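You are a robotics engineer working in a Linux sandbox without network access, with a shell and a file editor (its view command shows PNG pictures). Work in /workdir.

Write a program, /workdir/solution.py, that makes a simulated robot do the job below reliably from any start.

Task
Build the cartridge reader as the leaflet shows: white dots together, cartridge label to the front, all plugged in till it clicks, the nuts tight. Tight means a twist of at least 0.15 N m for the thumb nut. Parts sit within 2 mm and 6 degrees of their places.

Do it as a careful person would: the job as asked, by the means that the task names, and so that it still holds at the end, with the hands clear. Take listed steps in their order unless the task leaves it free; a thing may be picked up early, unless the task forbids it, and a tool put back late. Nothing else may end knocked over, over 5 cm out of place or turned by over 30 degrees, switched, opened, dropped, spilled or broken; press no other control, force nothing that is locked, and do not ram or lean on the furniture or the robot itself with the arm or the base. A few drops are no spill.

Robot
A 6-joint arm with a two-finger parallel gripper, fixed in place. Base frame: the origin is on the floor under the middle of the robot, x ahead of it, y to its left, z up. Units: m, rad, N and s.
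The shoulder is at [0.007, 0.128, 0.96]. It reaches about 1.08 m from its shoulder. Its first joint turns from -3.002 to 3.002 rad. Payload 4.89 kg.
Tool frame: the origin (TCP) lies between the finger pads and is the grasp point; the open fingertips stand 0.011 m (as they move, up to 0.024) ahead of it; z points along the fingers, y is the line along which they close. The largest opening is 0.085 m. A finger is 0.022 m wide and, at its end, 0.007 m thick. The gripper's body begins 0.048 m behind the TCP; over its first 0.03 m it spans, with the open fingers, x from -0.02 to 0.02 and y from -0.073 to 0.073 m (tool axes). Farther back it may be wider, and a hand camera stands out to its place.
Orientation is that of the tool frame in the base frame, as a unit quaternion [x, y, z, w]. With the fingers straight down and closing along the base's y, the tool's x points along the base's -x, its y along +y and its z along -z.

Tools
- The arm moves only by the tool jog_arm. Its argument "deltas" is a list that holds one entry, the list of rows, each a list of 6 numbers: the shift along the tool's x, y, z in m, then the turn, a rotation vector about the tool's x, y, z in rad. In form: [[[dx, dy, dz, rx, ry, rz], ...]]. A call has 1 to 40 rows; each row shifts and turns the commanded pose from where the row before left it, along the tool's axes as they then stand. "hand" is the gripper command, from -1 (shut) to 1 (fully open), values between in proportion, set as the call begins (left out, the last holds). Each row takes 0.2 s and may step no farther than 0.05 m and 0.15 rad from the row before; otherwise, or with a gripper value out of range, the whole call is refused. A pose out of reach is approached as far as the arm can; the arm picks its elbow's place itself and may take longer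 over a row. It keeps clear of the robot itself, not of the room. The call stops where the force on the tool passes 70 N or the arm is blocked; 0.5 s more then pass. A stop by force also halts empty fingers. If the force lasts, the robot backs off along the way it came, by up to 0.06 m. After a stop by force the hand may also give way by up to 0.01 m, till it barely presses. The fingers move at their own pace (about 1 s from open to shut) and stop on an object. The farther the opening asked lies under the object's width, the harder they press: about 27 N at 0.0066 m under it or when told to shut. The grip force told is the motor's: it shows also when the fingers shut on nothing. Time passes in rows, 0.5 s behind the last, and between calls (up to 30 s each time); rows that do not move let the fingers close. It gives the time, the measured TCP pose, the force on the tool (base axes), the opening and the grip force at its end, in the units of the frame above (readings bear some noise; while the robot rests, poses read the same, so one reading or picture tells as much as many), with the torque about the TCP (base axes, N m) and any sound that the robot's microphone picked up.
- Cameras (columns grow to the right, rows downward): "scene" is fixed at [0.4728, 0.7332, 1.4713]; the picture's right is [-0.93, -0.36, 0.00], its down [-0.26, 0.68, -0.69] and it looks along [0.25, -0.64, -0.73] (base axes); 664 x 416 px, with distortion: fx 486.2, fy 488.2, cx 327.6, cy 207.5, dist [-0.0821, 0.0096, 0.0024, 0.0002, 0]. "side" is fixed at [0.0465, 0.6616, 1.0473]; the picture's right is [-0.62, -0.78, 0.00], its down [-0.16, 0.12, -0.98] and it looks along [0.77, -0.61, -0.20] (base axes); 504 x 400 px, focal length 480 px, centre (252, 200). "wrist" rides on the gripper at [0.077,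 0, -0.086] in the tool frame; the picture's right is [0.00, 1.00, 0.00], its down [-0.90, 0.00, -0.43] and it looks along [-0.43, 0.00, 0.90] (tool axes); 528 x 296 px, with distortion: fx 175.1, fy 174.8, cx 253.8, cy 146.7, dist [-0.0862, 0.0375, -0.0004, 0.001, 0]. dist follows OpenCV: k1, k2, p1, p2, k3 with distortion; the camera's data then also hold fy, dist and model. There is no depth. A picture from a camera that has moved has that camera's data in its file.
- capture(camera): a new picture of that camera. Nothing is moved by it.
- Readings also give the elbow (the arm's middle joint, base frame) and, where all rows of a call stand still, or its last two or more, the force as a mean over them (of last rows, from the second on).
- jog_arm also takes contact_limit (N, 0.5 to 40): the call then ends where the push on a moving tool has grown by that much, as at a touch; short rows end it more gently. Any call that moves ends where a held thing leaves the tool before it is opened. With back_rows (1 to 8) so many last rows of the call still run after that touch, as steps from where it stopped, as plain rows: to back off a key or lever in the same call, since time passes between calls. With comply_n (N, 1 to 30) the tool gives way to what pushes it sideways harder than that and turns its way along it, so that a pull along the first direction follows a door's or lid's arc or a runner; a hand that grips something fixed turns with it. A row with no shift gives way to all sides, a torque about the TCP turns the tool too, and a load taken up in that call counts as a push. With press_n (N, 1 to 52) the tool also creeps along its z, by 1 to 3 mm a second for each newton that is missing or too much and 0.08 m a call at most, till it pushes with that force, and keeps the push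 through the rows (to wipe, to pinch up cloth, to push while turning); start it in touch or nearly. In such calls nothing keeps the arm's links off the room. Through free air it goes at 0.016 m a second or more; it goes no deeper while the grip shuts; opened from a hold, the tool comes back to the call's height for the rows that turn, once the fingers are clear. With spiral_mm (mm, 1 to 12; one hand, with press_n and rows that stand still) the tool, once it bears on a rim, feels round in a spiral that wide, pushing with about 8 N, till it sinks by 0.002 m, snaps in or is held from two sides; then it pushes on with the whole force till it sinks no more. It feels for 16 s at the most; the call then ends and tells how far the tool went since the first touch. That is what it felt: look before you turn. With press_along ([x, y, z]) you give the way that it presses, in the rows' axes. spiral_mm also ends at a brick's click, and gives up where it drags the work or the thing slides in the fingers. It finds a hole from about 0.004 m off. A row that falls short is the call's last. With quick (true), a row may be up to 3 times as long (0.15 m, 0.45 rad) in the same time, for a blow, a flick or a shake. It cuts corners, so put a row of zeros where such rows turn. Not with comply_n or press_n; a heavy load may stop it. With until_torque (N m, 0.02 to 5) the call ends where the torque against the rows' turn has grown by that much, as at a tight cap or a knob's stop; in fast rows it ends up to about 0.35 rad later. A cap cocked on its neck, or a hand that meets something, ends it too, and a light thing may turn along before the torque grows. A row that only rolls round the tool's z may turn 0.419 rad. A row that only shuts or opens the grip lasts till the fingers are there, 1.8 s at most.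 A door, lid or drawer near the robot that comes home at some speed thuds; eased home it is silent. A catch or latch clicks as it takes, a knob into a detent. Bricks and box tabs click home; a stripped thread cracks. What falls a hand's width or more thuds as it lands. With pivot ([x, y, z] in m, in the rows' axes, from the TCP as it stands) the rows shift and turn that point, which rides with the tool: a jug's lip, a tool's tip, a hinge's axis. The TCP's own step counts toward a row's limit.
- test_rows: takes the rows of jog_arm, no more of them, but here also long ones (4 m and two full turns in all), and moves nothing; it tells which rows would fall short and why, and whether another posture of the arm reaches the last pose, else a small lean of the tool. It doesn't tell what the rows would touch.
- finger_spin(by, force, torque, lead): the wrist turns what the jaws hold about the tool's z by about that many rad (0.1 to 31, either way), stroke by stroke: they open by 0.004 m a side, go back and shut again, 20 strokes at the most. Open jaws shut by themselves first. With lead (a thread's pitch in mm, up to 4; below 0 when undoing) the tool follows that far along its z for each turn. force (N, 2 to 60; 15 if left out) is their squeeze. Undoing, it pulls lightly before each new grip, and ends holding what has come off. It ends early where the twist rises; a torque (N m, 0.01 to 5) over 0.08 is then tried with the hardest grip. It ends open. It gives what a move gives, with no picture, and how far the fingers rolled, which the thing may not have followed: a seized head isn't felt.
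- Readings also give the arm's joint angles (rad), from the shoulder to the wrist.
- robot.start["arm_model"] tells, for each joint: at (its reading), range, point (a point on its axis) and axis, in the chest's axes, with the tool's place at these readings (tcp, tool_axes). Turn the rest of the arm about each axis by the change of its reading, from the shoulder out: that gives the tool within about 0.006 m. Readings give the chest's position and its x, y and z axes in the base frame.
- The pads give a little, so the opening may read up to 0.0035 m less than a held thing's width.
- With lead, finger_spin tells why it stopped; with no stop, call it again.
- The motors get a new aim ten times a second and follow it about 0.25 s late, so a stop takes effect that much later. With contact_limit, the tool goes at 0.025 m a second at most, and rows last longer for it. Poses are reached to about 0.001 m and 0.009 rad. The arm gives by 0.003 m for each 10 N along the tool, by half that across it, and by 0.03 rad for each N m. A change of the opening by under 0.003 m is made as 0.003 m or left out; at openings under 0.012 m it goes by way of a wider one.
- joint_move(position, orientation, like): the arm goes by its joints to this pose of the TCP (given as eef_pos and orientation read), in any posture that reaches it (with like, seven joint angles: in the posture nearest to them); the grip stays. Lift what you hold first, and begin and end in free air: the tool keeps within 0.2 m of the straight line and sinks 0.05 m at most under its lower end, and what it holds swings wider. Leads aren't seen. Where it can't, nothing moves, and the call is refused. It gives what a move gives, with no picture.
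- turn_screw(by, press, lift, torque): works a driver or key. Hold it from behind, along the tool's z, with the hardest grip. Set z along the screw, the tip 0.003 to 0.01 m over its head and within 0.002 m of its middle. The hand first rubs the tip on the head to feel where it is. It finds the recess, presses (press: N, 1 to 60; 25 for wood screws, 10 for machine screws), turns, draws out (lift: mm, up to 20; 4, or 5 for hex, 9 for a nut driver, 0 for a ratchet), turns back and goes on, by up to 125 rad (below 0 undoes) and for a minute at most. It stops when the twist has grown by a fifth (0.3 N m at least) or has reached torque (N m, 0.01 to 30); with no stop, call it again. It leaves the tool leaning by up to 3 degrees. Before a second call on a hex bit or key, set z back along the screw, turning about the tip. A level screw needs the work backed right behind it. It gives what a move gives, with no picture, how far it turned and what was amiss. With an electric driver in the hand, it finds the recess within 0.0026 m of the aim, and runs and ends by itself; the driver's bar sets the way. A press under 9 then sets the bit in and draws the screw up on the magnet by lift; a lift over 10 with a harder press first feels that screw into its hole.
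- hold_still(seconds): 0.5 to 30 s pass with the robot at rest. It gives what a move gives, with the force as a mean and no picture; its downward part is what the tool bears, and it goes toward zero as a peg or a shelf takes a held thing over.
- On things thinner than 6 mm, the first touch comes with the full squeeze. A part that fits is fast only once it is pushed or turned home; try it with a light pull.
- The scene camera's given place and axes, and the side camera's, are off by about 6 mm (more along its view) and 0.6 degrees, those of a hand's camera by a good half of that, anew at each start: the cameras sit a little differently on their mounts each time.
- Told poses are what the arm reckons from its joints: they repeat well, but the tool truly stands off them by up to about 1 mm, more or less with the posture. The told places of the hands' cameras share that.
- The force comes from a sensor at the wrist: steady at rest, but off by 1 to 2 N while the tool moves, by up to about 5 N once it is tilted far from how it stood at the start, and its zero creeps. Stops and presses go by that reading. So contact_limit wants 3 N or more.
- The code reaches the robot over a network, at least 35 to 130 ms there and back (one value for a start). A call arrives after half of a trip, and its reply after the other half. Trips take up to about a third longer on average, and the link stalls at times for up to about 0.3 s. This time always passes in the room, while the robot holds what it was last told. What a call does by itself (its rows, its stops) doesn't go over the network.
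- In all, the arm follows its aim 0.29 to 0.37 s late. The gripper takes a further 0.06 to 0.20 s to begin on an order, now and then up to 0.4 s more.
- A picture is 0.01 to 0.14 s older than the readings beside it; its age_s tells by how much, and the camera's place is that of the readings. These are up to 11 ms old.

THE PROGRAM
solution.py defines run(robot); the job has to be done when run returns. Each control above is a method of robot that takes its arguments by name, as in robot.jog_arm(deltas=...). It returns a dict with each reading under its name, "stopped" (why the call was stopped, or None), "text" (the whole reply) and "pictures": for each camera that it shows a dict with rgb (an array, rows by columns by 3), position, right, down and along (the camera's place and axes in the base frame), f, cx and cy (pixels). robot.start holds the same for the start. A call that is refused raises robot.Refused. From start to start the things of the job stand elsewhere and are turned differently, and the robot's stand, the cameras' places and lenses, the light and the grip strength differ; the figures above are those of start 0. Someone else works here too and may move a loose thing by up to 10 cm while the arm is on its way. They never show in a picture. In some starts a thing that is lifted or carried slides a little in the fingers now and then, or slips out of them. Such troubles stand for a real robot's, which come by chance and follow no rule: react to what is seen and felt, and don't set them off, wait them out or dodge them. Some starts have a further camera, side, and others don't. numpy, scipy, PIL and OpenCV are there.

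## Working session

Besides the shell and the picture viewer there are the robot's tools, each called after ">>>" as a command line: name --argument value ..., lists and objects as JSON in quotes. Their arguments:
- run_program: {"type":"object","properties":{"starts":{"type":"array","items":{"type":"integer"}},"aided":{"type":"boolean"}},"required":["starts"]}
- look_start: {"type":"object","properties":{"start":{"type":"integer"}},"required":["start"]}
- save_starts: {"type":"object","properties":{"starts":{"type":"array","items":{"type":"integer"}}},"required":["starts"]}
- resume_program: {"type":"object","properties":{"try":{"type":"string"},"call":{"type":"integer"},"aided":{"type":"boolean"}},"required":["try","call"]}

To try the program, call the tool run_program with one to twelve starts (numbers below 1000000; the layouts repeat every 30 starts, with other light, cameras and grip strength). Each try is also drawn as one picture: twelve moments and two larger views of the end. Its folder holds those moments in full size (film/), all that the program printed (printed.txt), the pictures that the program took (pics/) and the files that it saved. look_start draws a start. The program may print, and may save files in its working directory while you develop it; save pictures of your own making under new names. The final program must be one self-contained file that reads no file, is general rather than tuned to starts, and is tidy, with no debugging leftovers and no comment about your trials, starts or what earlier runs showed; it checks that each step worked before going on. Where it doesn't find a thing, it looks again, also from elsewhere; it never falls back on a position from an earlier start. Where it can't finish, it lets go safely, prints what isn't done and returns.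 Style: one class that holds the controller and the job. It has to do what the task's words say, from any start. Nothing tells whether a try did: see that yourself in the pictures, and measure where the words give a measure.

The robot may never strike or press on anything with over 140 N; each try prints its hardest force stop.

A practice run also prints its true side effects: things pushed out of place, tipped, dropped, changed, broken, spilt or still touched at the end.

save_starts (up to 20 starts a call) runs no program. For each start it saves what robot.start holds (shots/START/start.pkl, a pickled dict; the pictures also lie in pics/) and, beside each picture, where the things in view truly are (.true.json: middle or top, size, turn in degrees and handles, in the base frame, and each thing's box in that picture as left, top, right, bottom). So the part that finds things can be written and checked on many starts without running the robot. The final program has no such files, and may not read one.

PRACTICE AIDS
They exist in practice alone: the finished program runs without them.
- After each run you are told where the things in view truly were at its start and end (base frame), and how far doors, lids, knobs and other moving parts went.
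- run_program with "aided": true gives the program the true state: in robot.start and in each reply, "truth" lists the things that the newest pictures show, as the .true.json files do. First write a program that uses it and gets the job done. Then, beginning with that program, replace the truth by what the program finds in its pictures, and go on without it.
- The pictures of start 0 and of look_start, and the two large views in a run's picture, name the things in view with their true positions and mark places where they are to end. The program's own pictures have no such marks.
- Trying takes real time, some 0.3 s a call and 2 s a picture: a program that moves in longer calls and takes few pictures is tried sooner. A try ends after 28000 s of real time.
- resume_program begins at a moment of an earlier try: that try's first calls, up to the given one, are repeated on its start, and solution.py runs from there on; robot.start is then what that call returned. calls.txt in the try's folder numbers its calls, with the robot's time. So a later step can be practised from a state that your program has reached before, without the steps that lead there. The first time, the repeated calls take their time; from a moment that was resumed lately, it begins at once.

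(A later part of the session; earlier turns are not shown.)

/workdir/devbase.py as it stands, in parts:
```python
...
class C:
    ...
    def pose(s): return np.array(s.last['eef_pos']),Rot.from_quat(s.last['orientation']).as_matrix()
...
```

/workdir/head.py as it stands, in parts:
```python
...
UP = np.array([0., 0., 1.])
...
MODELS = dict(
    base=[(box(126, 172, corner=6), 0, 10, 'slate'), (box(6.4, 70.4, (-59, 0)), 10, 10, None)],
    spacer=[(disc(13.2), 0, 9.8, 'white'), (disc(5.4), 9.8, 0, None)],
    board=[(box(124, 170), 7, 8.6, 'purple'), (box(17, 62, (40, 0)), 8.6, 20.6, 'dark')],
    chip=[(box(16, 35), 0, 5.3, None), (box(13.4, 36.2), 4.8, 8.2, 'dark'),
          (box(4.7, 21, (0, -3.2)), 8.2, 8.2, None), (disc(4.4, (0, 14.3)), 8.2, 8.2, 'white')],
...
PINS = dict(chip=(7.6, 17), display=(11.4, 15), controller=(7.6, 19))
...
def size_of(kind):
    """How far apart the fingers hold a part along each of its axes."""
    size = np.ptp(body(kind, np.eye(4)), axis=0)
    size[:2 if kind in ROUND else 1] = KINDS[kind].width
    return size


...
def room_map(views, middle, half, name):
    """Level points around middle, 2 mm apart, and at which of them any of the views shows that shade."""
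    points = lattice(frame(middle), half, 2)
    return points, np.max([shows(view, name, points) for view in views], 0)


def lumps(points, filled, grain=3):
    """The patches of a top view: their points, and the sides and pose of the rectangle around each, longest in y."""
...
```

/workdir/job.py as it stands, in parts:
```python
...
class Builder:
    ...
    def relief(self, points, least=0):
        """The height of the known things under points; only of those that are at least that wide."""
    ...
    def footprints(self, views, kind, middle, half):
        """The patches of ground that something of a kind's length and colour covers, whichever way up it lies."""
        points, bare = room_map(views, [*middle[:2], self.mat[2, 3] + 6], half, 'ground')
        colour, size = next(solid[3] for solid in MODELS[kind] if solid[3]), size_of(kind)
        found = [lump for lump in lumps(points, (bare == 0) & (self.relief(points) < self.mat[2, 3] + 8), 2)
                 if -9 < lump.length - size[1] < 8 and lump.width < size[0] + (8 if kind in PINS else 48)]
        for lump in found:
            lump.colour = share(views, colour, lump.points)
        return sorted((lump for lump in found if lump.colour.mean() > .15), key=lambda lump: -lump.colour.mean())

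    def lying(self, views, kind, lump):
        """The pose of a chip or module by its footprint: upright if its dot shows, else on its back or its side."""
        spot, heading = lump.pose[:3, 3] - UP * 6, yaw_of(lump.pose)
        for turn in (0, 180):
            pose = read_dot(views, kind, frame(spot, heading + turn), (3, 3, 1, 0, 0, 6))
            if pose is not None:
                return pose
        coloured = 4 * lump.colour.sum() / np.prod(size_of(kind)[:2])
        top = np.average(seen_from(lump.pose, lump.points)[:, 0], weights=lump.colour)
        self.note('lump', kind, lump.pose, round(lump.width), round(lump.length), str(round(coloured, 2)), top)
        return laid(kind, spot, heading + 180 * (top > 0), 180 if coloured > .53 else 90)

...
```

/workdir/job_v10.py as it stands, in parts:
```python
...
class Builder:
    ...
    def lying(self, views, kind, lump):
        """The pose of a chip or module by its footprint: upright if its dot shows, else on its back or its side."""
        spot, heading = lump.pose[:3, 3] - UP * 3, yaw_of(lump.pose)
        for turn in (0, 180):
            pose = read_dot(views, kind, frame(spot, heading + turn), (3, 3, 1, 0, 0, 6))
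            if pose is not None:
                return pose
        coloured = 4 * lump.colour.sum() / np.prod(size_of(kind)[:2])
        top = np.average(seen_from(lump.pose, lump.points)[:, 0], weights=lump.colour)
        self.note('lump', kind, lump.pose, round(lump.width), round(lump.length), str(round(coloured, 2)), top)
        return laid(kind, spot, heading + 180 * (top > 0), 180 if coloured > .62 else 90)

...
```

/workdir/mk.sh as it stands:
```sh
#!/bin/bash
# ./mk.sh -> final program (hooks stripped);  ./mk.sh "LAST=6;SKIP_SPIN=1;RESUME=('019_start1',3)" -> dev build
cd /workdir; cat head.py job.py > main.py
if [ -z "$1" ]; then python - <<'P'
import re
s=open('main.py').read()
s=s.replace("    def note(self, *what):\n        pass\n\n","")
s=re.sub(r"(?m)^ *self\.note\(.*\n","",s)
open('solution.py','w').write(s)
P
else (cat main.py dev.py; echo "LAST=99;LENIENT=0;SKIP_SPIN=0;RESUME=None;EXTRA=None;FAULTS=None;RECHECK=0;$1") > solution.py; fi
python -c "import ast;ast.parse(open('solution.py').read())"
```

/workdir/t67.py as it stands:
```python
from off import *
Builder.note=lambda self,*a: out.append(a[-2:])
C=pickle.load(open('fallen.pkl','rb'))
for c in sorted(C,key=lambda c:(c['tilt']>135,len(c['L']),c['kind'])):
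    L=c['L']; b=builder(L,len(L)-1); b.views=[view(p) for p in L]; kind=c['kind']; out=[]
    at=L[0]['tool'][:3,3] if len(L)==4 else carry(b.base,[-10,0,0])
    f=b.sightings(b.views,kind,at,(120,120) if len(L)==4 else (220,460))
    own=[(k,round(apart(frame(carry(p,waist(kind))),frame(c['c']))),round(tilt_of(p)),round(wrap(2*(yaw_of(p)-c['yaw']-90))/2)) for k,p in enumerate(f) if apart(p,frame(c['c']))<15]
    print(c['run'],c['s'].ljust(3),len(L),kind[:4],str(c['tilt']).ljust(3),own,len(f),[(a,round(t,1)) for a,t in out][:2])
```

```bash
cd /workdir && export OPENBLAS_NUM_THREADS=1; python - <<'E'
s=open('job.py').read()
old=s[s.index("        points, bare = room_map(views, [*middle[:2], self.mat[2, 3] + 6]"):s.index("        for lump in found:\n            lump.colour")]
new='''        (points, low), (_, high) = (room_map(views, [*middle[:2], self.mat[2, 3] + z], half, 'ground') for z in (3, 9))
        colour, size = next(solid[3] for solid in MODELS[kind] if solid[3]), size_of(kind)
        found = [lump for lump in lumps(points, (low * high == 0) & (self.relief(points) < self.mat[2, 3] + 8), 2)
                 if -9 < lump.length - size[1] < 8 and lump.width < size[0] + (8 if kind in PINS else 48)]
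'''
s=s.replace(old,new).replace("lump.pose[:3, 3] - UP * 6, yaw_of","lump.pose[:3, 3] - UP * 3, yaw_of").replace("coloured > .53","coloured > .56")
open('job.py','w').write(s)
E
./mk.sh; python chk.py | grep -v "unused local"; python t67.py | sed 's/np.float64//g' | awk '{print}' | cut -c1-100 | grep -v -E "1[4678][0-9] \[\(0, [0-3], 180, -?[0-9]\)\] 1 "
```

```text
unused globals {'run'}
unknown attrs set()
unused attrs {'build', '__init__'}
max col 120 lines 1578
035 62  4 chip 90  [] 0 []
035 65  4 chip 91  [(0, 1, 90, 0)] 1 [('0.45', (0.2))]
035 65  4 chip 91  [(0, 0, 90, 1)] 1 [('0.45', (0.4))]
040 110 4 chip 91  [] 1 []
040 110 4 chip 91  [] 1 []
040 110 4 chip 91  [(0, 1, 90, 0)] 2 [('0.29', (-1.1)), ('0.34', (-2.1))]
040 110 4 chip 91  [(0, 0, 90, 6)] 2 [('0.26', (-1.2)), ('0.22', (0.4))]
040 110 4 chip 91  [(0, 1, 90, 3)] 2 [('0.28', (-1.3)), ('0.32', (-2.7))]
040 110 4 chip 91  [(1, 0, 90, 0)] 2 [('0.26', (0.7)), ('0.26', (-1.1))]
033 56  4 cont 83  [(0, 1, 90, 2)] 1 [('0.19', (-2.0))]
033 56  4 cont 83  [(0, 2, 90, 10)] 1 [('0.18', (-2.6))]
035 61  4 cont 83  [(0, 3, 90, -1)] 1 [('0.24', (-0.0))]
035 68  4 cont 83  [(0, 2, 90, 3)] 1 [('0.2', (-0.9))]
035 70  4 cont 83  [(0, 2, 90, 1)] 1 [('0.21', (1.3))]
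035 70  4 cont 83  [(0, 1, 90, 0)] 2 [('0.24', (-0.2)), ('0.04', (0.5))]
037 87  4 cont 58  [] 0 []
035 60  6 chip 91  [(1, 2, 90, -1)] 2 [('0.58', (-0.4)), ('0.33', (1.6))]
035 62  6 chip 90  [] 1 [('0.12', (2.3))]
035 65  6 chip 91  [] 1 []
040 110 6 chip 91  [] 1 []
040 110 6 chip 91  [(0, 2, 90, 0)] 2 [('0.43', (-0.6)), ('0.28', (-0.6))]
040 110 6 chip 91  [(0, 0, 90, 0)] 1 [('0.21', (-1.0))]
040 110 6 chip 91  [(1, 4, 90, -7)] 2 [('0.45', (-1.4)), ('0.2', (-0.4))]
040 110 6 chip 91  [(0, 2, 90, 0)] 1 [('0.41', (0.0))]
040 110 6 chip 91  [(1, 1, 90, 1)] 2 [('0.45', (-0.3)), ('0.21', (-0.7))]
040 110 6 chip 91  [] 0 []
040 110 6 chip 91  [(1, 0, 90, 8)] 3 [('0.35', (-0.8)), ('0.25', (-0.1))]
040 110 6 chip 91  [(1, 1, 90, 1)] 2 [('0.62', (-0.7)), ('0.21', (-0.1))]
040 110 6 chip 91  [(1, 6, 90, -1)] 2 [('0.46', (0.1)), ('0.19', (-0.9))]
040 110 6 chip 91  [(0, 0, 90, 2)] 1 [('0.18', (-0.3))]
040 110 6 chip 91  [(1, 6, 90, 0)] 2 [('0.59', (-2.1)), ('0.24', (-1.3))]
040 110 6 chip 91  [(0, 1, 90, 2)] 2 [('0.24', (-1.1)), ('0.39', (0.0))]
040 110 6 chip 91  [(1, 3, 90, -3)] 2 [('0.44', (-0.6)), ('0.19', (-0.9))]
033 56  6 cont 83  [(0, 4, 0, 29)] 1 []
033 56  6 cont 83  [(0, 2, 90, -11)] 1 [('0.37', (-3.4))]
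035 68  6 cont 83  [(0, 3, 90, 5)] 1 [('0.21', (-1.2))]
033 59  4 chip 180 [] 1 []
035 68  4 chip 161 [(0, 0, 180, 1)] 2 [('0.73', (0.1)), ('0.03', (-0.6))]
040 118 4 chip 180 [] 1 []
040 118 4 chip 180 [] 1 []
040 124 4 chip 180 [] 1 []
040 124 4 chip 180 [] 1 []
040 117 4 cont 170 [(0, 4, 180, -1)] 1 [('0.63', (0.8))]
040 117 4 cont 170 [] 0 []
039 103 4 disp 146 [] 0 []
033 47  6 chip 180 [(0, 0, 180, -2)] 2 [('0.7', (0.6)), ('0.47', (0.2))]
033 47  6 chip 180 [(0, 1, 180, -1)] 3 [('0.7', (0.0)), ('0.2', (0.2))]
033 59  6 chip 180 [(0, 2, 180, 7)] 2 [('0.82', (1.5)), ('0.8', (1.7))]
033 59  6 chip 180 [(0, 1, 180, 2)] 3 [('0.8', (0.4)), ('0.12', (0.2))]
040 118 6 chip 180 [(0, 2, 180, 0)] 2 [('0.68', (0.7)), ('0.18', (0.7))]
040 124 6 chip 180 [(1, 1, 180, 5)] 3 [('0.47', (0.6)), ('0.6', (-0.5))]
035 66  6 cont 139 [] 0 []
037 86  6 cont 175 [] 0 []
```

```bash
cd /workdir && ls && cat mk.sh && wc -l solution.py
```

```text
P0.npy
a.txt
b.txt
ba0.py
cam.py
cart.pkl
cases.py
chk.py
d0.npy
dev.py
devbase.py
dims.json
dims_base.json
dims_cartridge.json
dims_chip.json
dims_controller.json
dims_cover.json
dims_display.json
dims_knob.json
dims_nut.json
dims_spacer.json
ds.py
e.py
eyes.pkl
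fallen.pkl
geo.py
head.py
head_v1.py
head_v10.py
head_v2.py
head_v3.py
head_v4.py
head_v5.py
head_v6.py
head_v8.py
head_v9.py
job.py
job_v1.py
job_v10.py
job_v2.py
job_v3.py
job_v4.py
job_v5.py
job_v6.py
job_v8.py
job_v9.py
lay.py
lg.py
lib.py
lib2.py
main.py
mk.sh
models.py
mon.py
off.py
out.txt
ov.py
pics
plates.pkl
plug.py
pv.py
runs
sh.sh
sheet.py
shots
sol_024.py
solution.py
start0
sum.sh
t1.py
t10.py
t11.py
t12.py
t13.py
t14.py
t15.py
t16.py
t17.py
t18.py
t19.py
t2.py
t20.py
t21.py
t22.py
t23.py
t24.py
t25.py
t26.py
t27.py
t28.py
t29.py
t3.py
t30.py
t31.py
t32.py
t33.py
t34.py
t35.py
t36.py
t37.py
t38.py
t39.py
t4.py
t40.py
t41.py
t42.py
t43.py
t44.py
t45.py
t46.py
t47.py
t48.py
t49.py
t5.py
t50.py
t51.py
t52.py
t53.py
t54.py
t55.py
t56.py
t57.py
t58.py
t59.py
t6.py
t60.py
t61.py
t62.py
t63.py
t64.py
t65.py
t66.py
t67.py
t68.py
t69.py
t7.py
t70.py
t8.py
t9.py
tr.py
v
#!/bin/bash
# ./mk.sh -> final program (hooks stripped);  ./mk.sh "LAST=6;SKIP_SPIN=1;RESUME=('019_start1',3)" -> dev build
cd /workdir; cat head.py job.py > main.py
if [ -z "$1" ]; then python - <<'P'
import re
s=open('main.py').read()
s=s.replace("    def note(self, *what):\n        pass\n\n","")
s=re.sub(r"(?m)^ *self\.note\(.*\n","",s)
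open('solution.py','w').write(s)
P
else (cat main.py dev.py; echo "LAST=99;LENIENT=0;SKIP_SPIN=0;RESUME=None;EXTRA=None;FAULTS=None;RECHECK=0;$1") > solution.py; fi
python -c "import ast;ast.parse(open('solution.py').read())"
1578 solution.py
```

```bash
cd /workdir && cp head.py head_v12.py && cp job.py job_v12.py && sed -n 1,520p solution.py
```

```text
"""Builds the cartridge reader as its leaflet shows.

The hand camera is first checked against the board's rings. Each part is then found by its colours, measured by fitting
a model to four close views, gripped, and put in its place by touch. A look at the work follows every step: a part that
isn't home is pressed again or fetched anew, and one that has fallen over is first turned upright.

Lengths are in mm, angles in degrees, forces in N. Poses are 4 x 4 matrices in the robot's frame.
"""
from collections import namedtuple
from contextlib import suppress
from itertools import product
from types import SimpleNamespace

import cv2
import numpy as np
from scipy.ndimage import binary_opening
from scipy.optimize import least_squares, linprog
from scipy.spatial.transform import Rotation, Slerp

cv2.setNumThreads(1)
UP = np.array([0., 0., 1.])


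# Poses and outlines

def frame(place=(0, 0, 0), yaw=0., pitch=0., roll=0.):
    """The pose with that place and those angles."""
    pose = np.eye(4)
    pose[:3, :3] = Rotation.from_euler('ZYX', [yaw, pitch, roll], degrees=True).as_matrix()
    pose[:3, 3] = place
    return pose


def hand_pose(place, heading, lean=0.):
    """The tool pointing down, turned to a heading and leant about its closing line."""
    return frame(place, heading, 180 + lean)


def shifted(pose, shift):
    """The pose shifted along the robot's axes."""
    return frame(shift) @ pose


def nudged(pose, step):
    """The pose shifted by step[:3] and turned by step[3:6], along its own axes."""
    change = np.eye(4)
    change[:3, :3] = cv2.Rodrigues(np.radians(step[3:6]))[0]
    change[:3, 3] = step[:3]
    return pose @ change


def step_between(a, b):
    """The step that nudges one pose into another."""
    change = np.linalg.inv(a) @ b
    return np.r_[change[:3, 3], Rotation.from_matrix(change[:3, :3]).as_rotvec(degrees=True)]


def carry(pose, points):
    """Points that are given in a pose's own frame, in the frame around it."""
    return np.asarray(points, float) @ pose[:3, :3].T + pose[:3, 3]


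def seen_from(pose, points):
    """Points in a pose's own frame."""
    return carry(np.linalg.inv(pose), points)


def apart(a, b):
    return np.hypot(*(a[:2, 3] - b[:2, 3]))


def yaw_of(pose):
    return np.degrees(np.arctan2(-pose[0, 1], pose[1, 1]))


def tilt_of(pose):
    return np.degrees(np.arccos(np.clip(pose[2, 2], -1, 1)))


def wrap(angle):
    return (angle + 180) % 360 - 180


def box(x, y, at=(0, 0), corner=0):
    """The outline of a rectangle, x by y, with rounded corners if asked."""
    angles = np.radians([[a + b for b in ((0, 45, 90) if corner else (45,))] for a in (0, 90, 180, 270)])
    signs = np.array([[1, 1], [-1, 1], [-1, -1], [1, -1]])[:, None]
    arcs = corner * np.stack([np.cos(angles), np.sin(angles)], -1)
    return (signs * [x / 2 - corner, y / 2 - corner] + arcs).reshape(-1, 2) + at


def disc(diameter, at=(0, 0)):
    """The outline of a polygon that is as large as a circle."""
    angles = np.linspace(0, 2 * np.pi, 16 if diameter > 6 else 10, endpoint=False)
    return np.c_[np.cos(angles), np.sin(angles)] * diameter / 2 * (1 + 3.3 / len(angles) ** 2) + at


# The kit. In each part's own frame x points to the back of the reader, y to its left, and z = 0 is the part's foot.

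STUDS = np.array([[52., 75, 0], [-52, 75, 0], [52, -75, 0], [-52, -75, 0]])
# The leaflet's steps, with each part's place in the frame of the base.
STEPS = [
    *(('spacer', (x, y, 10)) for x, y, _ in STUDS), ('board', (0, 0, 12.9)),
    ('chip', (8, 42, 22)), ('chip', (-28, 42, 22)), ('display', (-30, -10, 23.5)), ('controller', (8, -10, 23.5)),
    ('cover', (40, 0, 21.2)), *(('nut', (x, y, 46)) for x, y, _ in STUDS),
    ('knob', (-12, -50, 48.5)), ('cartridge', (40, 0, 24.5))]
# Each kind is gripped across its x, with the fingertips at tips. It shows with at least that score, may slide in the
# fingers by play and goes that deep into its seat. A plug has bitten once so little is left, and takes that push.
Kind = namedtuple('Kind', 'tips width score play depth bite push', defaults=(0, 0))
KINDS = dict(
    spacer=Kind((0, 0, 1.5), 12.5, .55, 1.5, 46),
    board=Kind((40, 0, 10.5), 16.5, .5, 0, 36),
    chip=Kind((0, 0, 4.5), 16, .45, .6, 4, 2.2, 24),
    display=Kind((0, 0, 6), 26.8, .2, .6, 7, 4.2, 26),
    controller=Kind((0, 0, 5.5), 18.4, .18, .6, 7, 4.2, 26),
    cover=Kind((0, 0, 26), 18.7, .88, 0, 35),
    nut=Kind((0, 0, 3), 20, .42, 1, 10),
    knob=Kind((0, 0, 5), 19.5, .5, 1, 12, 3, 20),
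    cartridge=Kind((0, 0, 42), 9, .25, .8, 32, 7, 25))
# How the things look. A solid is an outline, its lower and upper end (swapped for a hole), and the shade of its top.
MODELS = dict(
    base=[(box(126, 172, corner=6), 0, 10, 'slate'), (box(6.4, 70.4, (-59, 0)), 10, 10, None)],
    spacer=[(disc(13.2), 0, 9.8, 'white'), (disc(5.4), 9.8, 0, None)],
    board=[(box(124, 170), 7, 8.6, 'purple'), (box(17, 62, (40, 0)), 8.6, 20.6, 'dark')],
    chip=[(box(16, 35), 0, 5.3, None), (box(13.4, 36.2), 4.8, 8.2, 'dark'),
          (box(4.7, 21, (0, -3.2)), 8.2, 8.2, None), (disc(4.4, (0, 14.3)), 8.2, 8.2, 'white')],
    display=[(box(25.6, 32.3), 4.5, 8.2, None), (box(27.3, 42), 8.2, 9.6, 'red'),
             (disc(4.3, (0, 17.4)), 9.6, 9.6, 'white'), (box(19.4, 32.7, (0, -2.8)), 9.6, 12.3, 'grey')],
    controller=[(box(18, 41), 1, 8.2, None), (box(18, 44.5), 8.2, 9.8, 'navy'),
                (disc(4.4, (0, 17.9)), 9.8, 9.8, 'white'), (box(8.2, 8.2, (0, .9)), 9.8, 10.3, 'dim'),
                (box(7, 8.6, (0, -18.5)), 9.8, 12.4, 'grey')],
    cover=[(box(18.6, 61.4), 25, 33.6, 'dark')],
    nut=[(disc(21.3), 3.8, 11.8, 'shiny'), (disc(5.5), 11.8, 2, 'dim')],
    knob=[(disc(19.7), 0, 14.5, 'red')],
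    cartridge=[(box(8.7, 51.5), 5.5, 58, 'orange'), (box(2.8, 14.2, (-2.3, 0)), 58, 58, 'white')],
    cartridge_edge=[(box(8.7, 52), 0, 55, 'orange')])
# How the round parts look when they have fallen on their heads.
HEADS = dict(
    nut=[(disc(21.3), 0, 8), (disc(11), 8, 11.8), (disc(5.5), 11.8, 2)],
    knob=[(disc(19.7), 0, 14.5), (disc(6), 14.5, 4)])
# What else stands in the fingers' way: the mat with its pegs and ribs, studs, sockets, the shaft, the clear plate.
BULK = dict(
    mat=[(box(300, 640, (-10, 0)), -4, 0), *((box(3, 3, (-110, y)), 0, 5) for y in (-66, -22, 22, 66)),
         *((box(90, 3, (65, y)), 0, 7) for y in (155, 275))],
    base=[(box(4, 4, stud[:2]), 10, 56) for stud in STUDS],
    board=[*((box(17, 37, (x, 42)), 8.6, 12.6) for x in (8, -28)), (box(18, 42, (8, -10)), 8.6, 17),
           (box(26, 33, (-30, -10)), 8.6, 17), (box(6, 6, (-12, -50)), 8.6, 47)],
    cover=[(box(126, 172, (-40, 0)), 0, 24)])
# The gold rings and white dots on the board.
RINGS = STUDS + UP * 8.6
DOTS = np.array([[8., 66, 8.6], [-28, 66, 8.6], [8, 16, 8.6], [-30, 11, 8.6]])
ROUND = ('spacer', 'nut', 'knob')
PLATES = ('board', 'cover')
# The parts that stand on two rows of pins: half the distance between the rows, and half their length.
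PINS = dict(chip=(7.6, 17), display=(11.4, 15), controller=(7.6, 19))
# The rims of the flat parts as they lie: half their sides, and their middle.
RIMS = dict(board=((62, 85, 0), (0, 0, 8.6)), cover=((62.75, 85.75, 0), (-40, 0, 24.1)),
            cartridge=((29.5, 26.2, 0), (0, 0, 4.4)))
# How much higher the hand has to stay while such a part lies wherever it fell.
HEADROOM = dict(board=80, cover=80, cartridge=50)
# Where a plug is tried, across and along its seat.
PROBES = [(0, 0), (.9, 0), (-.9, 0), (0, 1.3), (0, -1.3), (.9, 1.3), (-.9, -1.3), (.9, -1.3), (-.9, 1.3)]
BENCH = 744  # about how high the mat lies
MOUNT = frame((76.8, 0, -86), 90, 0, -25.49)  # the hand camera in the tool's frame
GIVE = .48  # how far the arm and the work give under a push, in mm for each newton
TWIST = .25  # N m, with a margin over the 0.15 that counts as tight
PATIENCE = 1200  # the seconds that one part may take before the job is given up


# The arm's reach and the parts' shapes

def swing(place):
    """The first joint's angle with the tool above a place."""
    x, y = place[0] - 60, place[1]
    return np.degrees(np.arctan2(y, x) - np.arcsin(133 / max(np.hypot(x, y), 200)))


def twist(pose):
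    """The tool's heading away from the middle of the wrist's range."""
    return wrap(yaw_of(pose) - swing(pose[:3, 3]))


def overreach(pose):
    """By how much the arm would have to be longer for a pose."""
    x, y, z = carry(pose, [0, 0, -242]) - [60, 0, 960]
    return np.hypot(np.sqrt(max(x * x + y * y - 133 ** 2, 0)) - 100, z) - 803


def within_reach(pose, tip):
    """The tool's pose, leant outward about its fingertips where the arm wouldn't reach it from above."""
    tips = carry(pose, UP * tip)
    lean = nudged(frame(tips), np.r_[0, 0, 0, np.cross(tips, UP) / np.hypot(*tips[:2])]) @ frame(-tips)
    for _ in range(30):
        if max(overreach(pose), overreach(pose @ frame(UP * -80))) > 0:
            pose = lean @ pose
    return pose


def tip_ahead(opening):
    """How far the fingertips stand ahead of the TCP."""
    return np.interp(opening, [15, 25, 35, 45, 60, 85], [24, 23.5, 22.7, 21.4, 18.4, 11.5])


def finger_sweep(tool, width, opening):
    """Points on the underside of the room that the fingers and their links take while they close to a width."""
    tips = [(x, y, 0) for x in np.linspace(-11, 11, 9) for y in np.linspace(width / 2 + 1, opening / 2 + 7.5, 6)]
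    links = [(x, opening / 2 + y, -z) for x in np.linspace(-18, 18, 9)
             for y, z in ((11, 18), (14, 36), (19, 38), (24, 41), (28, 44), (32, 50), (33, 56))]
    side = np.array(tips + links) + UP * tip_ahead(width)
    return carry(tool, np.r_[side, side * [1, -1, 1]])


def corners(*solids):
    """The corners of solids, each one's lower ones first."""
    return np.concatenate([np.c_[solid[0], np.full(len(solid[0]), z)] for solid in solids for z in solid[1:3]])


def body(kind, pose):
    """The corners of a part in a pose, and its foot."""
    return carry(pose, np.r_[corners(*MODELS[kind], *BULK.get(kind, [])), np.zeros((1, 3))])


def waist(kind):
    """The middle of a part's body, in its own frame."""
    return UP * np.mean(MODELS[kind][0][1:3])


def tipped(kind, middle, heading, tilt):
    """The pose of a part that is tipped toward the camera's side of a hand with that heading."""
    return frame(middle, heading, -tilt) @ frame(-waist(kind), -90 * (kind in ROUND))


def laid(kind, spot, heading, tilt):
    """The pose of a tipped part that lies on a spot."""
    pose = tipped(kind, spot, heading, tilt)
    return shifted(pose, UP * (spot[2] - body(kind, pose)[:, 2].min()))


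def size_of(kind):
    """How far apart the fingers hold a part along each of its axes."""
    size = np.ptp(body(kind, np.eye(4)), axis=0)
    size[:2 if kind in ROUND else 1] = KINDS[kind].width
    return size


def could_be(kind, opening):
    """Whether fingers that stand so far apart may hold a part, in any way."""
    widths = [np.ptp(solid[0][:, 0]) for solid in MODELS[kind]]
    return opening > 6 and any(abs(opening - width) < 3.5 for width in (*size_of(kind), *(w for w in widths if w > 18)))


def width_of(kind, part, tool):
    """How wide a part is between the fingers of the tool."""
    return size_of(kind)[np.abs(tool[:3, 1] @ part[:3, :3]).argmax()]


def grips(kind, part, yaw):
    """The ways to grip a part: its pose, turned from yaw in steps if it is round, and that of the fingertips."""
    tilt, turns, tips = tilt_of(part), yaw + np.arange(0, 360, 15), KINDS[kind].tips
    if kind not in ROUND and (kind in PLATES or tilt < 45):
        return [(part, part @ hand_pose(tips, side)) for side in (90, -90, 0, 180)[:4 if kind in PINS else 2]]
    if tilt < 1:
        options = [(frame(part[:3, 3], turn), frame(part[:3, 3], turn) @ hand_pose(tips, 90)) for turn in turns]
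        return [option for option in options if abs(twist(option[1])) < 98]
    middle, toward = carry(part, waist(kind)), np.degrees(np.arctan2(-part[1, 2], -part[0, 2]))
    depth, sides = (7, (0, 180, 90, -90)) if tilt > 45 else (4, (0, 180))
    headings = [yaw_of(part)] if kind in PINS else turns if tilt > 179 else [toward]
    return [(part if kind in PINS else tipped(kind, middle, turn, tilt), hand_pose(middle - UP * depth, turn + side))
            for turn in headings for side in sides]


# Views of the hand camera

def make_view(picture, gap, opening, eye, gains):
    """A view from a picture whose told place lies by gap off the arm's readings."""
    told = frame(np.array(picture['position']) * 1000 - gap)
    u, _, vt = np.linalg.svd(np.array([picture['right'], picture['down'], picture['along']]).T)
    told[:3, :3] = u @ vt
    view = SimpleNamespace(
        rgb=np.asarray(picture['rgb'], np.float32) * gains, told=told, tool=told @ np.linalg.inv(MOUNT), eye=eye,
        focal=np.array([picture['f'], picture.get('fy', picture['f'])]),
        centre=np.array([picture['cx'], picture['cy']]), dist=picture.get('dist', np.zeros(5)))
    view.free, view.shades = unhidden(view, opening), shades(view.rgb)
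    return view


def project(view, points, eye=None):
    """The pixels of points. eye holds the corrections of the told camera: pose, centre and focal length in percent."""
    eye = view.eye if eye is None else eye
    camera = nudged(view.told, eye)
    local = (np.asarray(points, float) - camera[:3, 3]) @ camera[:3, :3]
    x, y = np.moveaxis(np.clip(local[..., :2] / np.maximum(local[..., 2:], 1), -2, 2), -1, 0)
    k1, k2, p1, p2, k3 = view.dist
    r2 = x * x + y * y
    radial = 1 + r2 * (k1 + r2 * (k2 + r2 * k3))
    bent = np.stack([x * radial + 2 * p1 * x * y + p2 * (r2 + 2 * x * x),
                     y * radial + 2 * p2 * x * y + p1 * (r2 + 2 * y * y)], -1)
    return bent * view.focal * (1 + eye[8] / 100) + view.centre + eye[6:8]


def unhidden(view, opening):
    """The mask of the pixels that the gripper doesn't cover."""
    half, tip = opening / 2, tip_ahead(opening)
    pad = [(x, half + y, tip - z) for x in (-11, 11) for y, z in ((0, 0), (8, 0), (0, 38), (14, 38))]
    link = [(x, y, z) for x in (-18, 18)
            for y, z in ((half, tip - 38), (half + 28, tip - 40), (80, -55), (80, -70), (8, -55))]
    palm = [(x, y, z) for x, z in ((20, -46), (-20, -46), (40, -70)) for y in (-75, 75)]
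    free = np.ones(view.rgb.shape[:2], np.uint8)
    for solid, side in product((pad, link, palm), (1, -1)):
        pixels = project(view, carry(view.tool, np.array(solid) * [1, side, 1]))
        cv2.fillConvexPoly(free, cv2.convexHull(pixels.round().astype(np.int32)), 0)
    return cv2.erode(free, np.ones((5, 5), np.uint8), borderValue=0)


def shades(rgb):
    """Masks of the colours that tell the things apart."""
    rgb = blurred(rgb, .6)
    hue, strength, value = cv2.split(cv2.cvtColor(rgb, cv2.COLOR_RGB2HSV))

    def tint(low, high, least):
        return ((hue - low) % 360 < high - low) & (strength > least) & (value > 60)

    mat, table = tint(190, 214.5, .5), tint(125, 190, .17)
    grey = (strength * value < 55) & ~table
    dark, white, brass = grey & (value < 125), (strength < .33) & (value > 140) & ~table, tint(30, 90, .12)
    return dict(
        mat=mat, table=table, ground=mat | table, clear=tint(125, 220, .1) & (value > 90) & ~dark,
        grey=grey, dark=dark, dim=value < 145, black=dark & (strength * value < 25),
        white=white, brass=brass | grey & (value > 215), shiny=brass | white,
        slate=tint(200, 235, .15) & ~mat, navy=tint(214.5, 245, .2), purple=tint(240, 300, .2),
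        red=tint(-22, 12, .25), orange=tint(13, 33, .45), warm=rgb[..., 0] > rgb[..., 1:].max(2) + 10)


def colour_balance(view):
    """The gains that give the mat and the table their usual colours."""
    colours = [np.median(view.rgb[view.shades[name] & (view.free > 0)], 0) for name in ('mat', 'table')]
    return np.float32([150, 275, 318]) / sum(colours)


def blurred(image, sigma):
    return cv2.GaussianBlur(image, (0, 0), sigma)


def morphed(image, operation, size):
    return cv2.morphologyEx(image, operation, np.ones((size, size), np.uint8))


def sample(view, image, points, blend=cv2.INTER_LINEAR):
    """The values of an image of the view at a table of points."""
    return cv2.remap(image, project(view, points).astype(np.float32), None, blend)


def shows(view, name, points):
    """Whether the view has a free sight of that shade at each of a table of points."""
    return sample(view, view.shades[name] * view.free, points, cv2.INTER_NEAREST)


def share(views, name, points):
    """For each point, the share of the views with a free sight of it that show that shade there."""
    free = np.sum([sample(view, view.free, points[None], cv2.INTER_NEAREST) for view in views], 0)
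    return (np.sum([shows(view, name, points[None]) for view in views], 0) / np.maximum(free, 1))[0]


def lattice(pose, half, step):
    """A table of points on the xy plane of a pose; rows go with x, columns with y."""
    n = np.round(np.broadcast_to(half, 2) / step).astype(int)
    x, y = np.mgrid[-n[0]:n[0] + 1, -n[1]:n[1] + 1] * step
    return carry(pose, np.stack([x, y, 0 * x], -1))


def plan(view, pose, half, step):
    """The view laid onto the xy plane of a pose, and where that is seen."""
    points = lattice(pose, half, step)
    return sample(view, view.rgb, points, cv2.INTER_CUBIC), sample(view, view.free, points, cv2.INTER_NEAREST) > 0


def shade_plans(views, names, pose, half, step):
    """Top views of some shades on the xy plane of a pose, each place taken from the nearest views."""
    points = lattice(pose, half, step)
    sums, total = np.zeros((len(names), *points.shape[:2])), 1e-40
    for view in views:
        pixels = project(view, points).astype(np.float32)
        nearness = ((points - view.told[:3, 3]) ** 2).sum(-1) ** -4.
        weight = cv2.remap(view.free, pixels, None, cv2.INTER_NEAREST) * nearness
        sums += [cv2.remap(np.float32(view.shades[name]), pixels, None, cv2.INTER_LINEAR) * weight for name in names]
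        total += weight
    return np.float32(sums / total)


def room_map(views, middle, half, name):
    """Level points around middle, 2 mm apart, and at which of them any of the views shows that shade."""
    points = lattice(frame(middle), half, 2)
    return points, np.max([shows(view, name, points) for view in views], 0)


def lumps(points, filled, grain=3):
    """The patches of a top view: their points, and the sides and pose of the rectangle around each, longest in y."""
    count, labels = cv2.connectedComponents(np.uint8(binary_opening(filled, np.ones((grain, grain)))))
    for patch in (points[labels == k] for k in range(1, count)):
        centre, sides, angle = cv2.minAreaRect(np.float32(patch[:, :2]))
        pose = frame((*centre, patch[0, 2]), angle + 90 * (sides[0] > sides[1]))
        yield SimpleNamespace(points=patch, width=min(sides) + 2, length=max(sides) + 2, pose=pose)


def unchanged(view, earlier):
    """Where a view shows the same as the earlier one that was taken from its place."""
    old = min(earlier, key=lambda other: np.abs(other.told - view.told).sum())
    now, then = blurred(view.rgb, .7), blurred(old.rgb, .7)
    then *= np.median(now / (then + 1), (0, 1))
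    change = np.maximum(now - morphed(then, cv2.MORPH_DILATE, 3), morphed(then, cv2.MORPH_ERODE, 3) - now)
    return morphed(np.uint8(change.max(2) < 18), cv2.MORPH_OPEN, 5)


def came_along(before, after, pose):
    """Whether the plate in that pose has moved with the hand from one view to the next, rather than stayed."""
    first, seen = plan(before, pose, (55, 80), 1.)
    stayed, still_seen = plan(after, pose, (55, 80), 1.)
    moved, _ = plan(after, after.tool @ np.linalg.inv(before.tool) @ pose, (55, 80), 1.)
    seen &= still_seen
    return np.abs(moved - first)[seen].sum() < np.abs(stayed - first)[seen].sum()


# Finding things roughly

def search(views, kind, middle, half, on_ground=True):
    """Places around middle that look like that kind of thing: (score, pose), best first."""
    solids = MODELS[kind]
    outline, _, high, shade = next(solid for solid in solids if solid[3])
    size = np.hypot(*outline.T).max() + 7
    step = 1.25 if size < 50 else 2.5
    around = shade if not on_ground else 'clear' if kind == 'cartridge' else 'ground'
    names = [*sorted({solid[3] for solid in solids if solid[3]}), around]
    n = round(size / step)
    plans = shade_plans(views, names, frame(middle + UP * high), np.add(half, n * step), step)
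    if not on_ground:
        plans[-1] = 1 - plans[-1]
    yaws = [0] if kind in ROUND else np.arange(0, 360, 10 if size < 50 else 5)
    scores = []
    for yaw in yaws:
        labels = np.zeros((2 * n + 1, 2 * n + 1), np.uint8)
        for outline, _, _, name in solids:
            pixels = (outline @ frame(yaw=yaw)[1::-1, :2].T / step + n) * 16
            cv2.fillConvexPoly(labels, pixels.round().astype(np.int32), names.index(name) + 1 if name else 99, shift=4)
        away = cv2.distanceTransform(np.uint8(labels == 0), cv2.DIST_L2, 3) * step
        labels[(away > 2.5) & (away < 6.5)] = len(names)
        masks = [np.float32(labels == k + 1) for k in range(len(names))]
        scores.append(np.prod([
            (cv2.matchTemplate(image, mask / mask.sum(), cv2.TM_CCORR) + .02) ** min(1, mask.sum() * step ** 2 / 70)
            for image, mask in zip(plans, masks)], 0))
    best, peaks = np.max(scores, 0), []
    while len(peaks) < 8 and best.max() > .15:
        i, j = np.unravel_index(best.argmax(), best.shape)
        place = middle + np.r_[(np.array([i, j]) - np.array(best.shape) // 2) * step, 0]
        peaks.append((float(best[i, j]), frame(place, yaws[np.argmax([score[i, j] for score in scores])])))
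        cv2.circle(best, (int(j), int(i)), round(size / step * .7), 0, -1)
    return peaks


def outline_map(view, kind):
    """Where the view shows the outline of a flat part; a line that stands alone counts most."""
    if kind == 'cover':
        marks = np.clip((morphed(view.rgb[..., 0], cv2.MORPH_TOPHAT, 4) - 8) / 14, 0, 1)
    else:
        solid = morphed(np.float32(view.shades['purple' if kind == 'board' else 'warm']), cv2.MORPH_CLOSE, 9)
        marks = morphed(solid, cv2.MORPH_GRADIENT, 2)
    return marks * view.free / (blurred(marks, 4) + .1)


def search_outline(views, kind, middle, half):
    """The score and pose of a plate or a fallen cartridge around middle. In four close views it may lean, too."""
    slant, counted = (35, 4) if len(views) == 4 else (3, 2)
    size, centre = RIMS[kind]
    outlines = [outline_map(view, kind) for view in views]
    square = np.array([(*point, 0) for s in np.linspace(-.85, .85, 5) for point in ((1, s), (-1, s), (s, 1), (s, -1))])
    chance = np.random.default_rng(0)
    guesses = chance.uniform(-1, 1, (30000, 6)) * [*half, slant, 90, slant, slant]
    guesses[:, :3] += middle + UP * max(slant, centre[2])
    spread = np.repeat([.75, 46 / size[0]], 3) * np.where([1, 1, 0, 1, 0, 0], 1, slant / 35)
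    for blur in np.geomspace(7, 1.2, 16):
        turns = Rotation.from_euler('ZYX', guesses[:, 3:], degrees=True).inv().as_matrix()
        rims = guesses[:, None, :3] + square * size @ turns
        scores = np.sort([sample(view, blurred(outline, blur) ** .5, rims).mean(1)
                          for view, outline in zip(views, outlines)], 0)[-counted:].mean(0)
        best = guesses[np.argsort(-scores)[:400]]
        guesses = np.r_[best, best.repeat(20, 0) + chance.normal(0, blur * spread, (8000, 6))]
    # The outline is the same both ways round: a plate's dark slot or the cartridge's white label tells which.
    if kind in PLATES:
        marks, images = square * [7.5, 29, 0] + [40, 0, 10], [np.float32(view.shades['black']) for view in views]
    else:
        marks = np.r_[square * [9, 15, 0] + [14, 0, 4], square[:, ::-1] * [0, 6, 3] + [29, 0, 0]]
        images = [view.rgb.min(2) for view in views]
    pose = max((frame(best[0, :3], *best[0, 3:]) @ frame(yaw=turn) for turn in (0, 180)),
               key=lambda way: sum(sample(*pair, carry(way, [marks])).sum() for pair in zip(views, images)))
    to_foot = frame(np.negative(centre)) if kind in PLATES else frame((-29, 0, 0), 0, 90)
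    return scores.max() * (tilt_of(pose) < 50), pose @ to_foot


# Measuring things by their marks and rims

def spot_mark(view, pose, point, outer, inner, reach):
    """The pixel of a bright ring or dot that lies within reach of a point of a part, or None."""
    step, margin = .4, outer + 2
    around = pose @ frame(point)
    image, seen = plan(view, around, margin + reach, step)
    n = round(margin / step)
    radius = np.hypot(*np.mgrid[-n:n + 1, -n:n + 1]) * step
    shape = blurred(np.float32((radius < outer) & (radius >= inner)), 1.8)
    match = cv2.matchTemplate(image @ np.float32([1, 1, -.5]), shape, cv2.TM_CCOEFF_NORMED)
    i, j = np.unravel_index(match.argmax(), match.shape)
    if match[i, j] < .75 or min(i, j) == 0 or max(i, j) == len(match) - 1:
        return None
    if seen[i:i + 2 * n, j:j + 2 * n].mean() < .95:
        return None
    peak = [k + (a - c) / (a + c - 2 * b) / 2 - len(match) // 2
            for k, (a, b, c) in ((i, match[i - 1:i + 2, j]), (j, match[i, j - 1:j + 2]))]
    return project(view, carry(around, [peak[0] * step, peak[1] * step, 0]))


def board_marks(view, pose, reach):
    """The board's rings, and from close by its dots, that the view shows: (view, point, pixel) for each."""
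```

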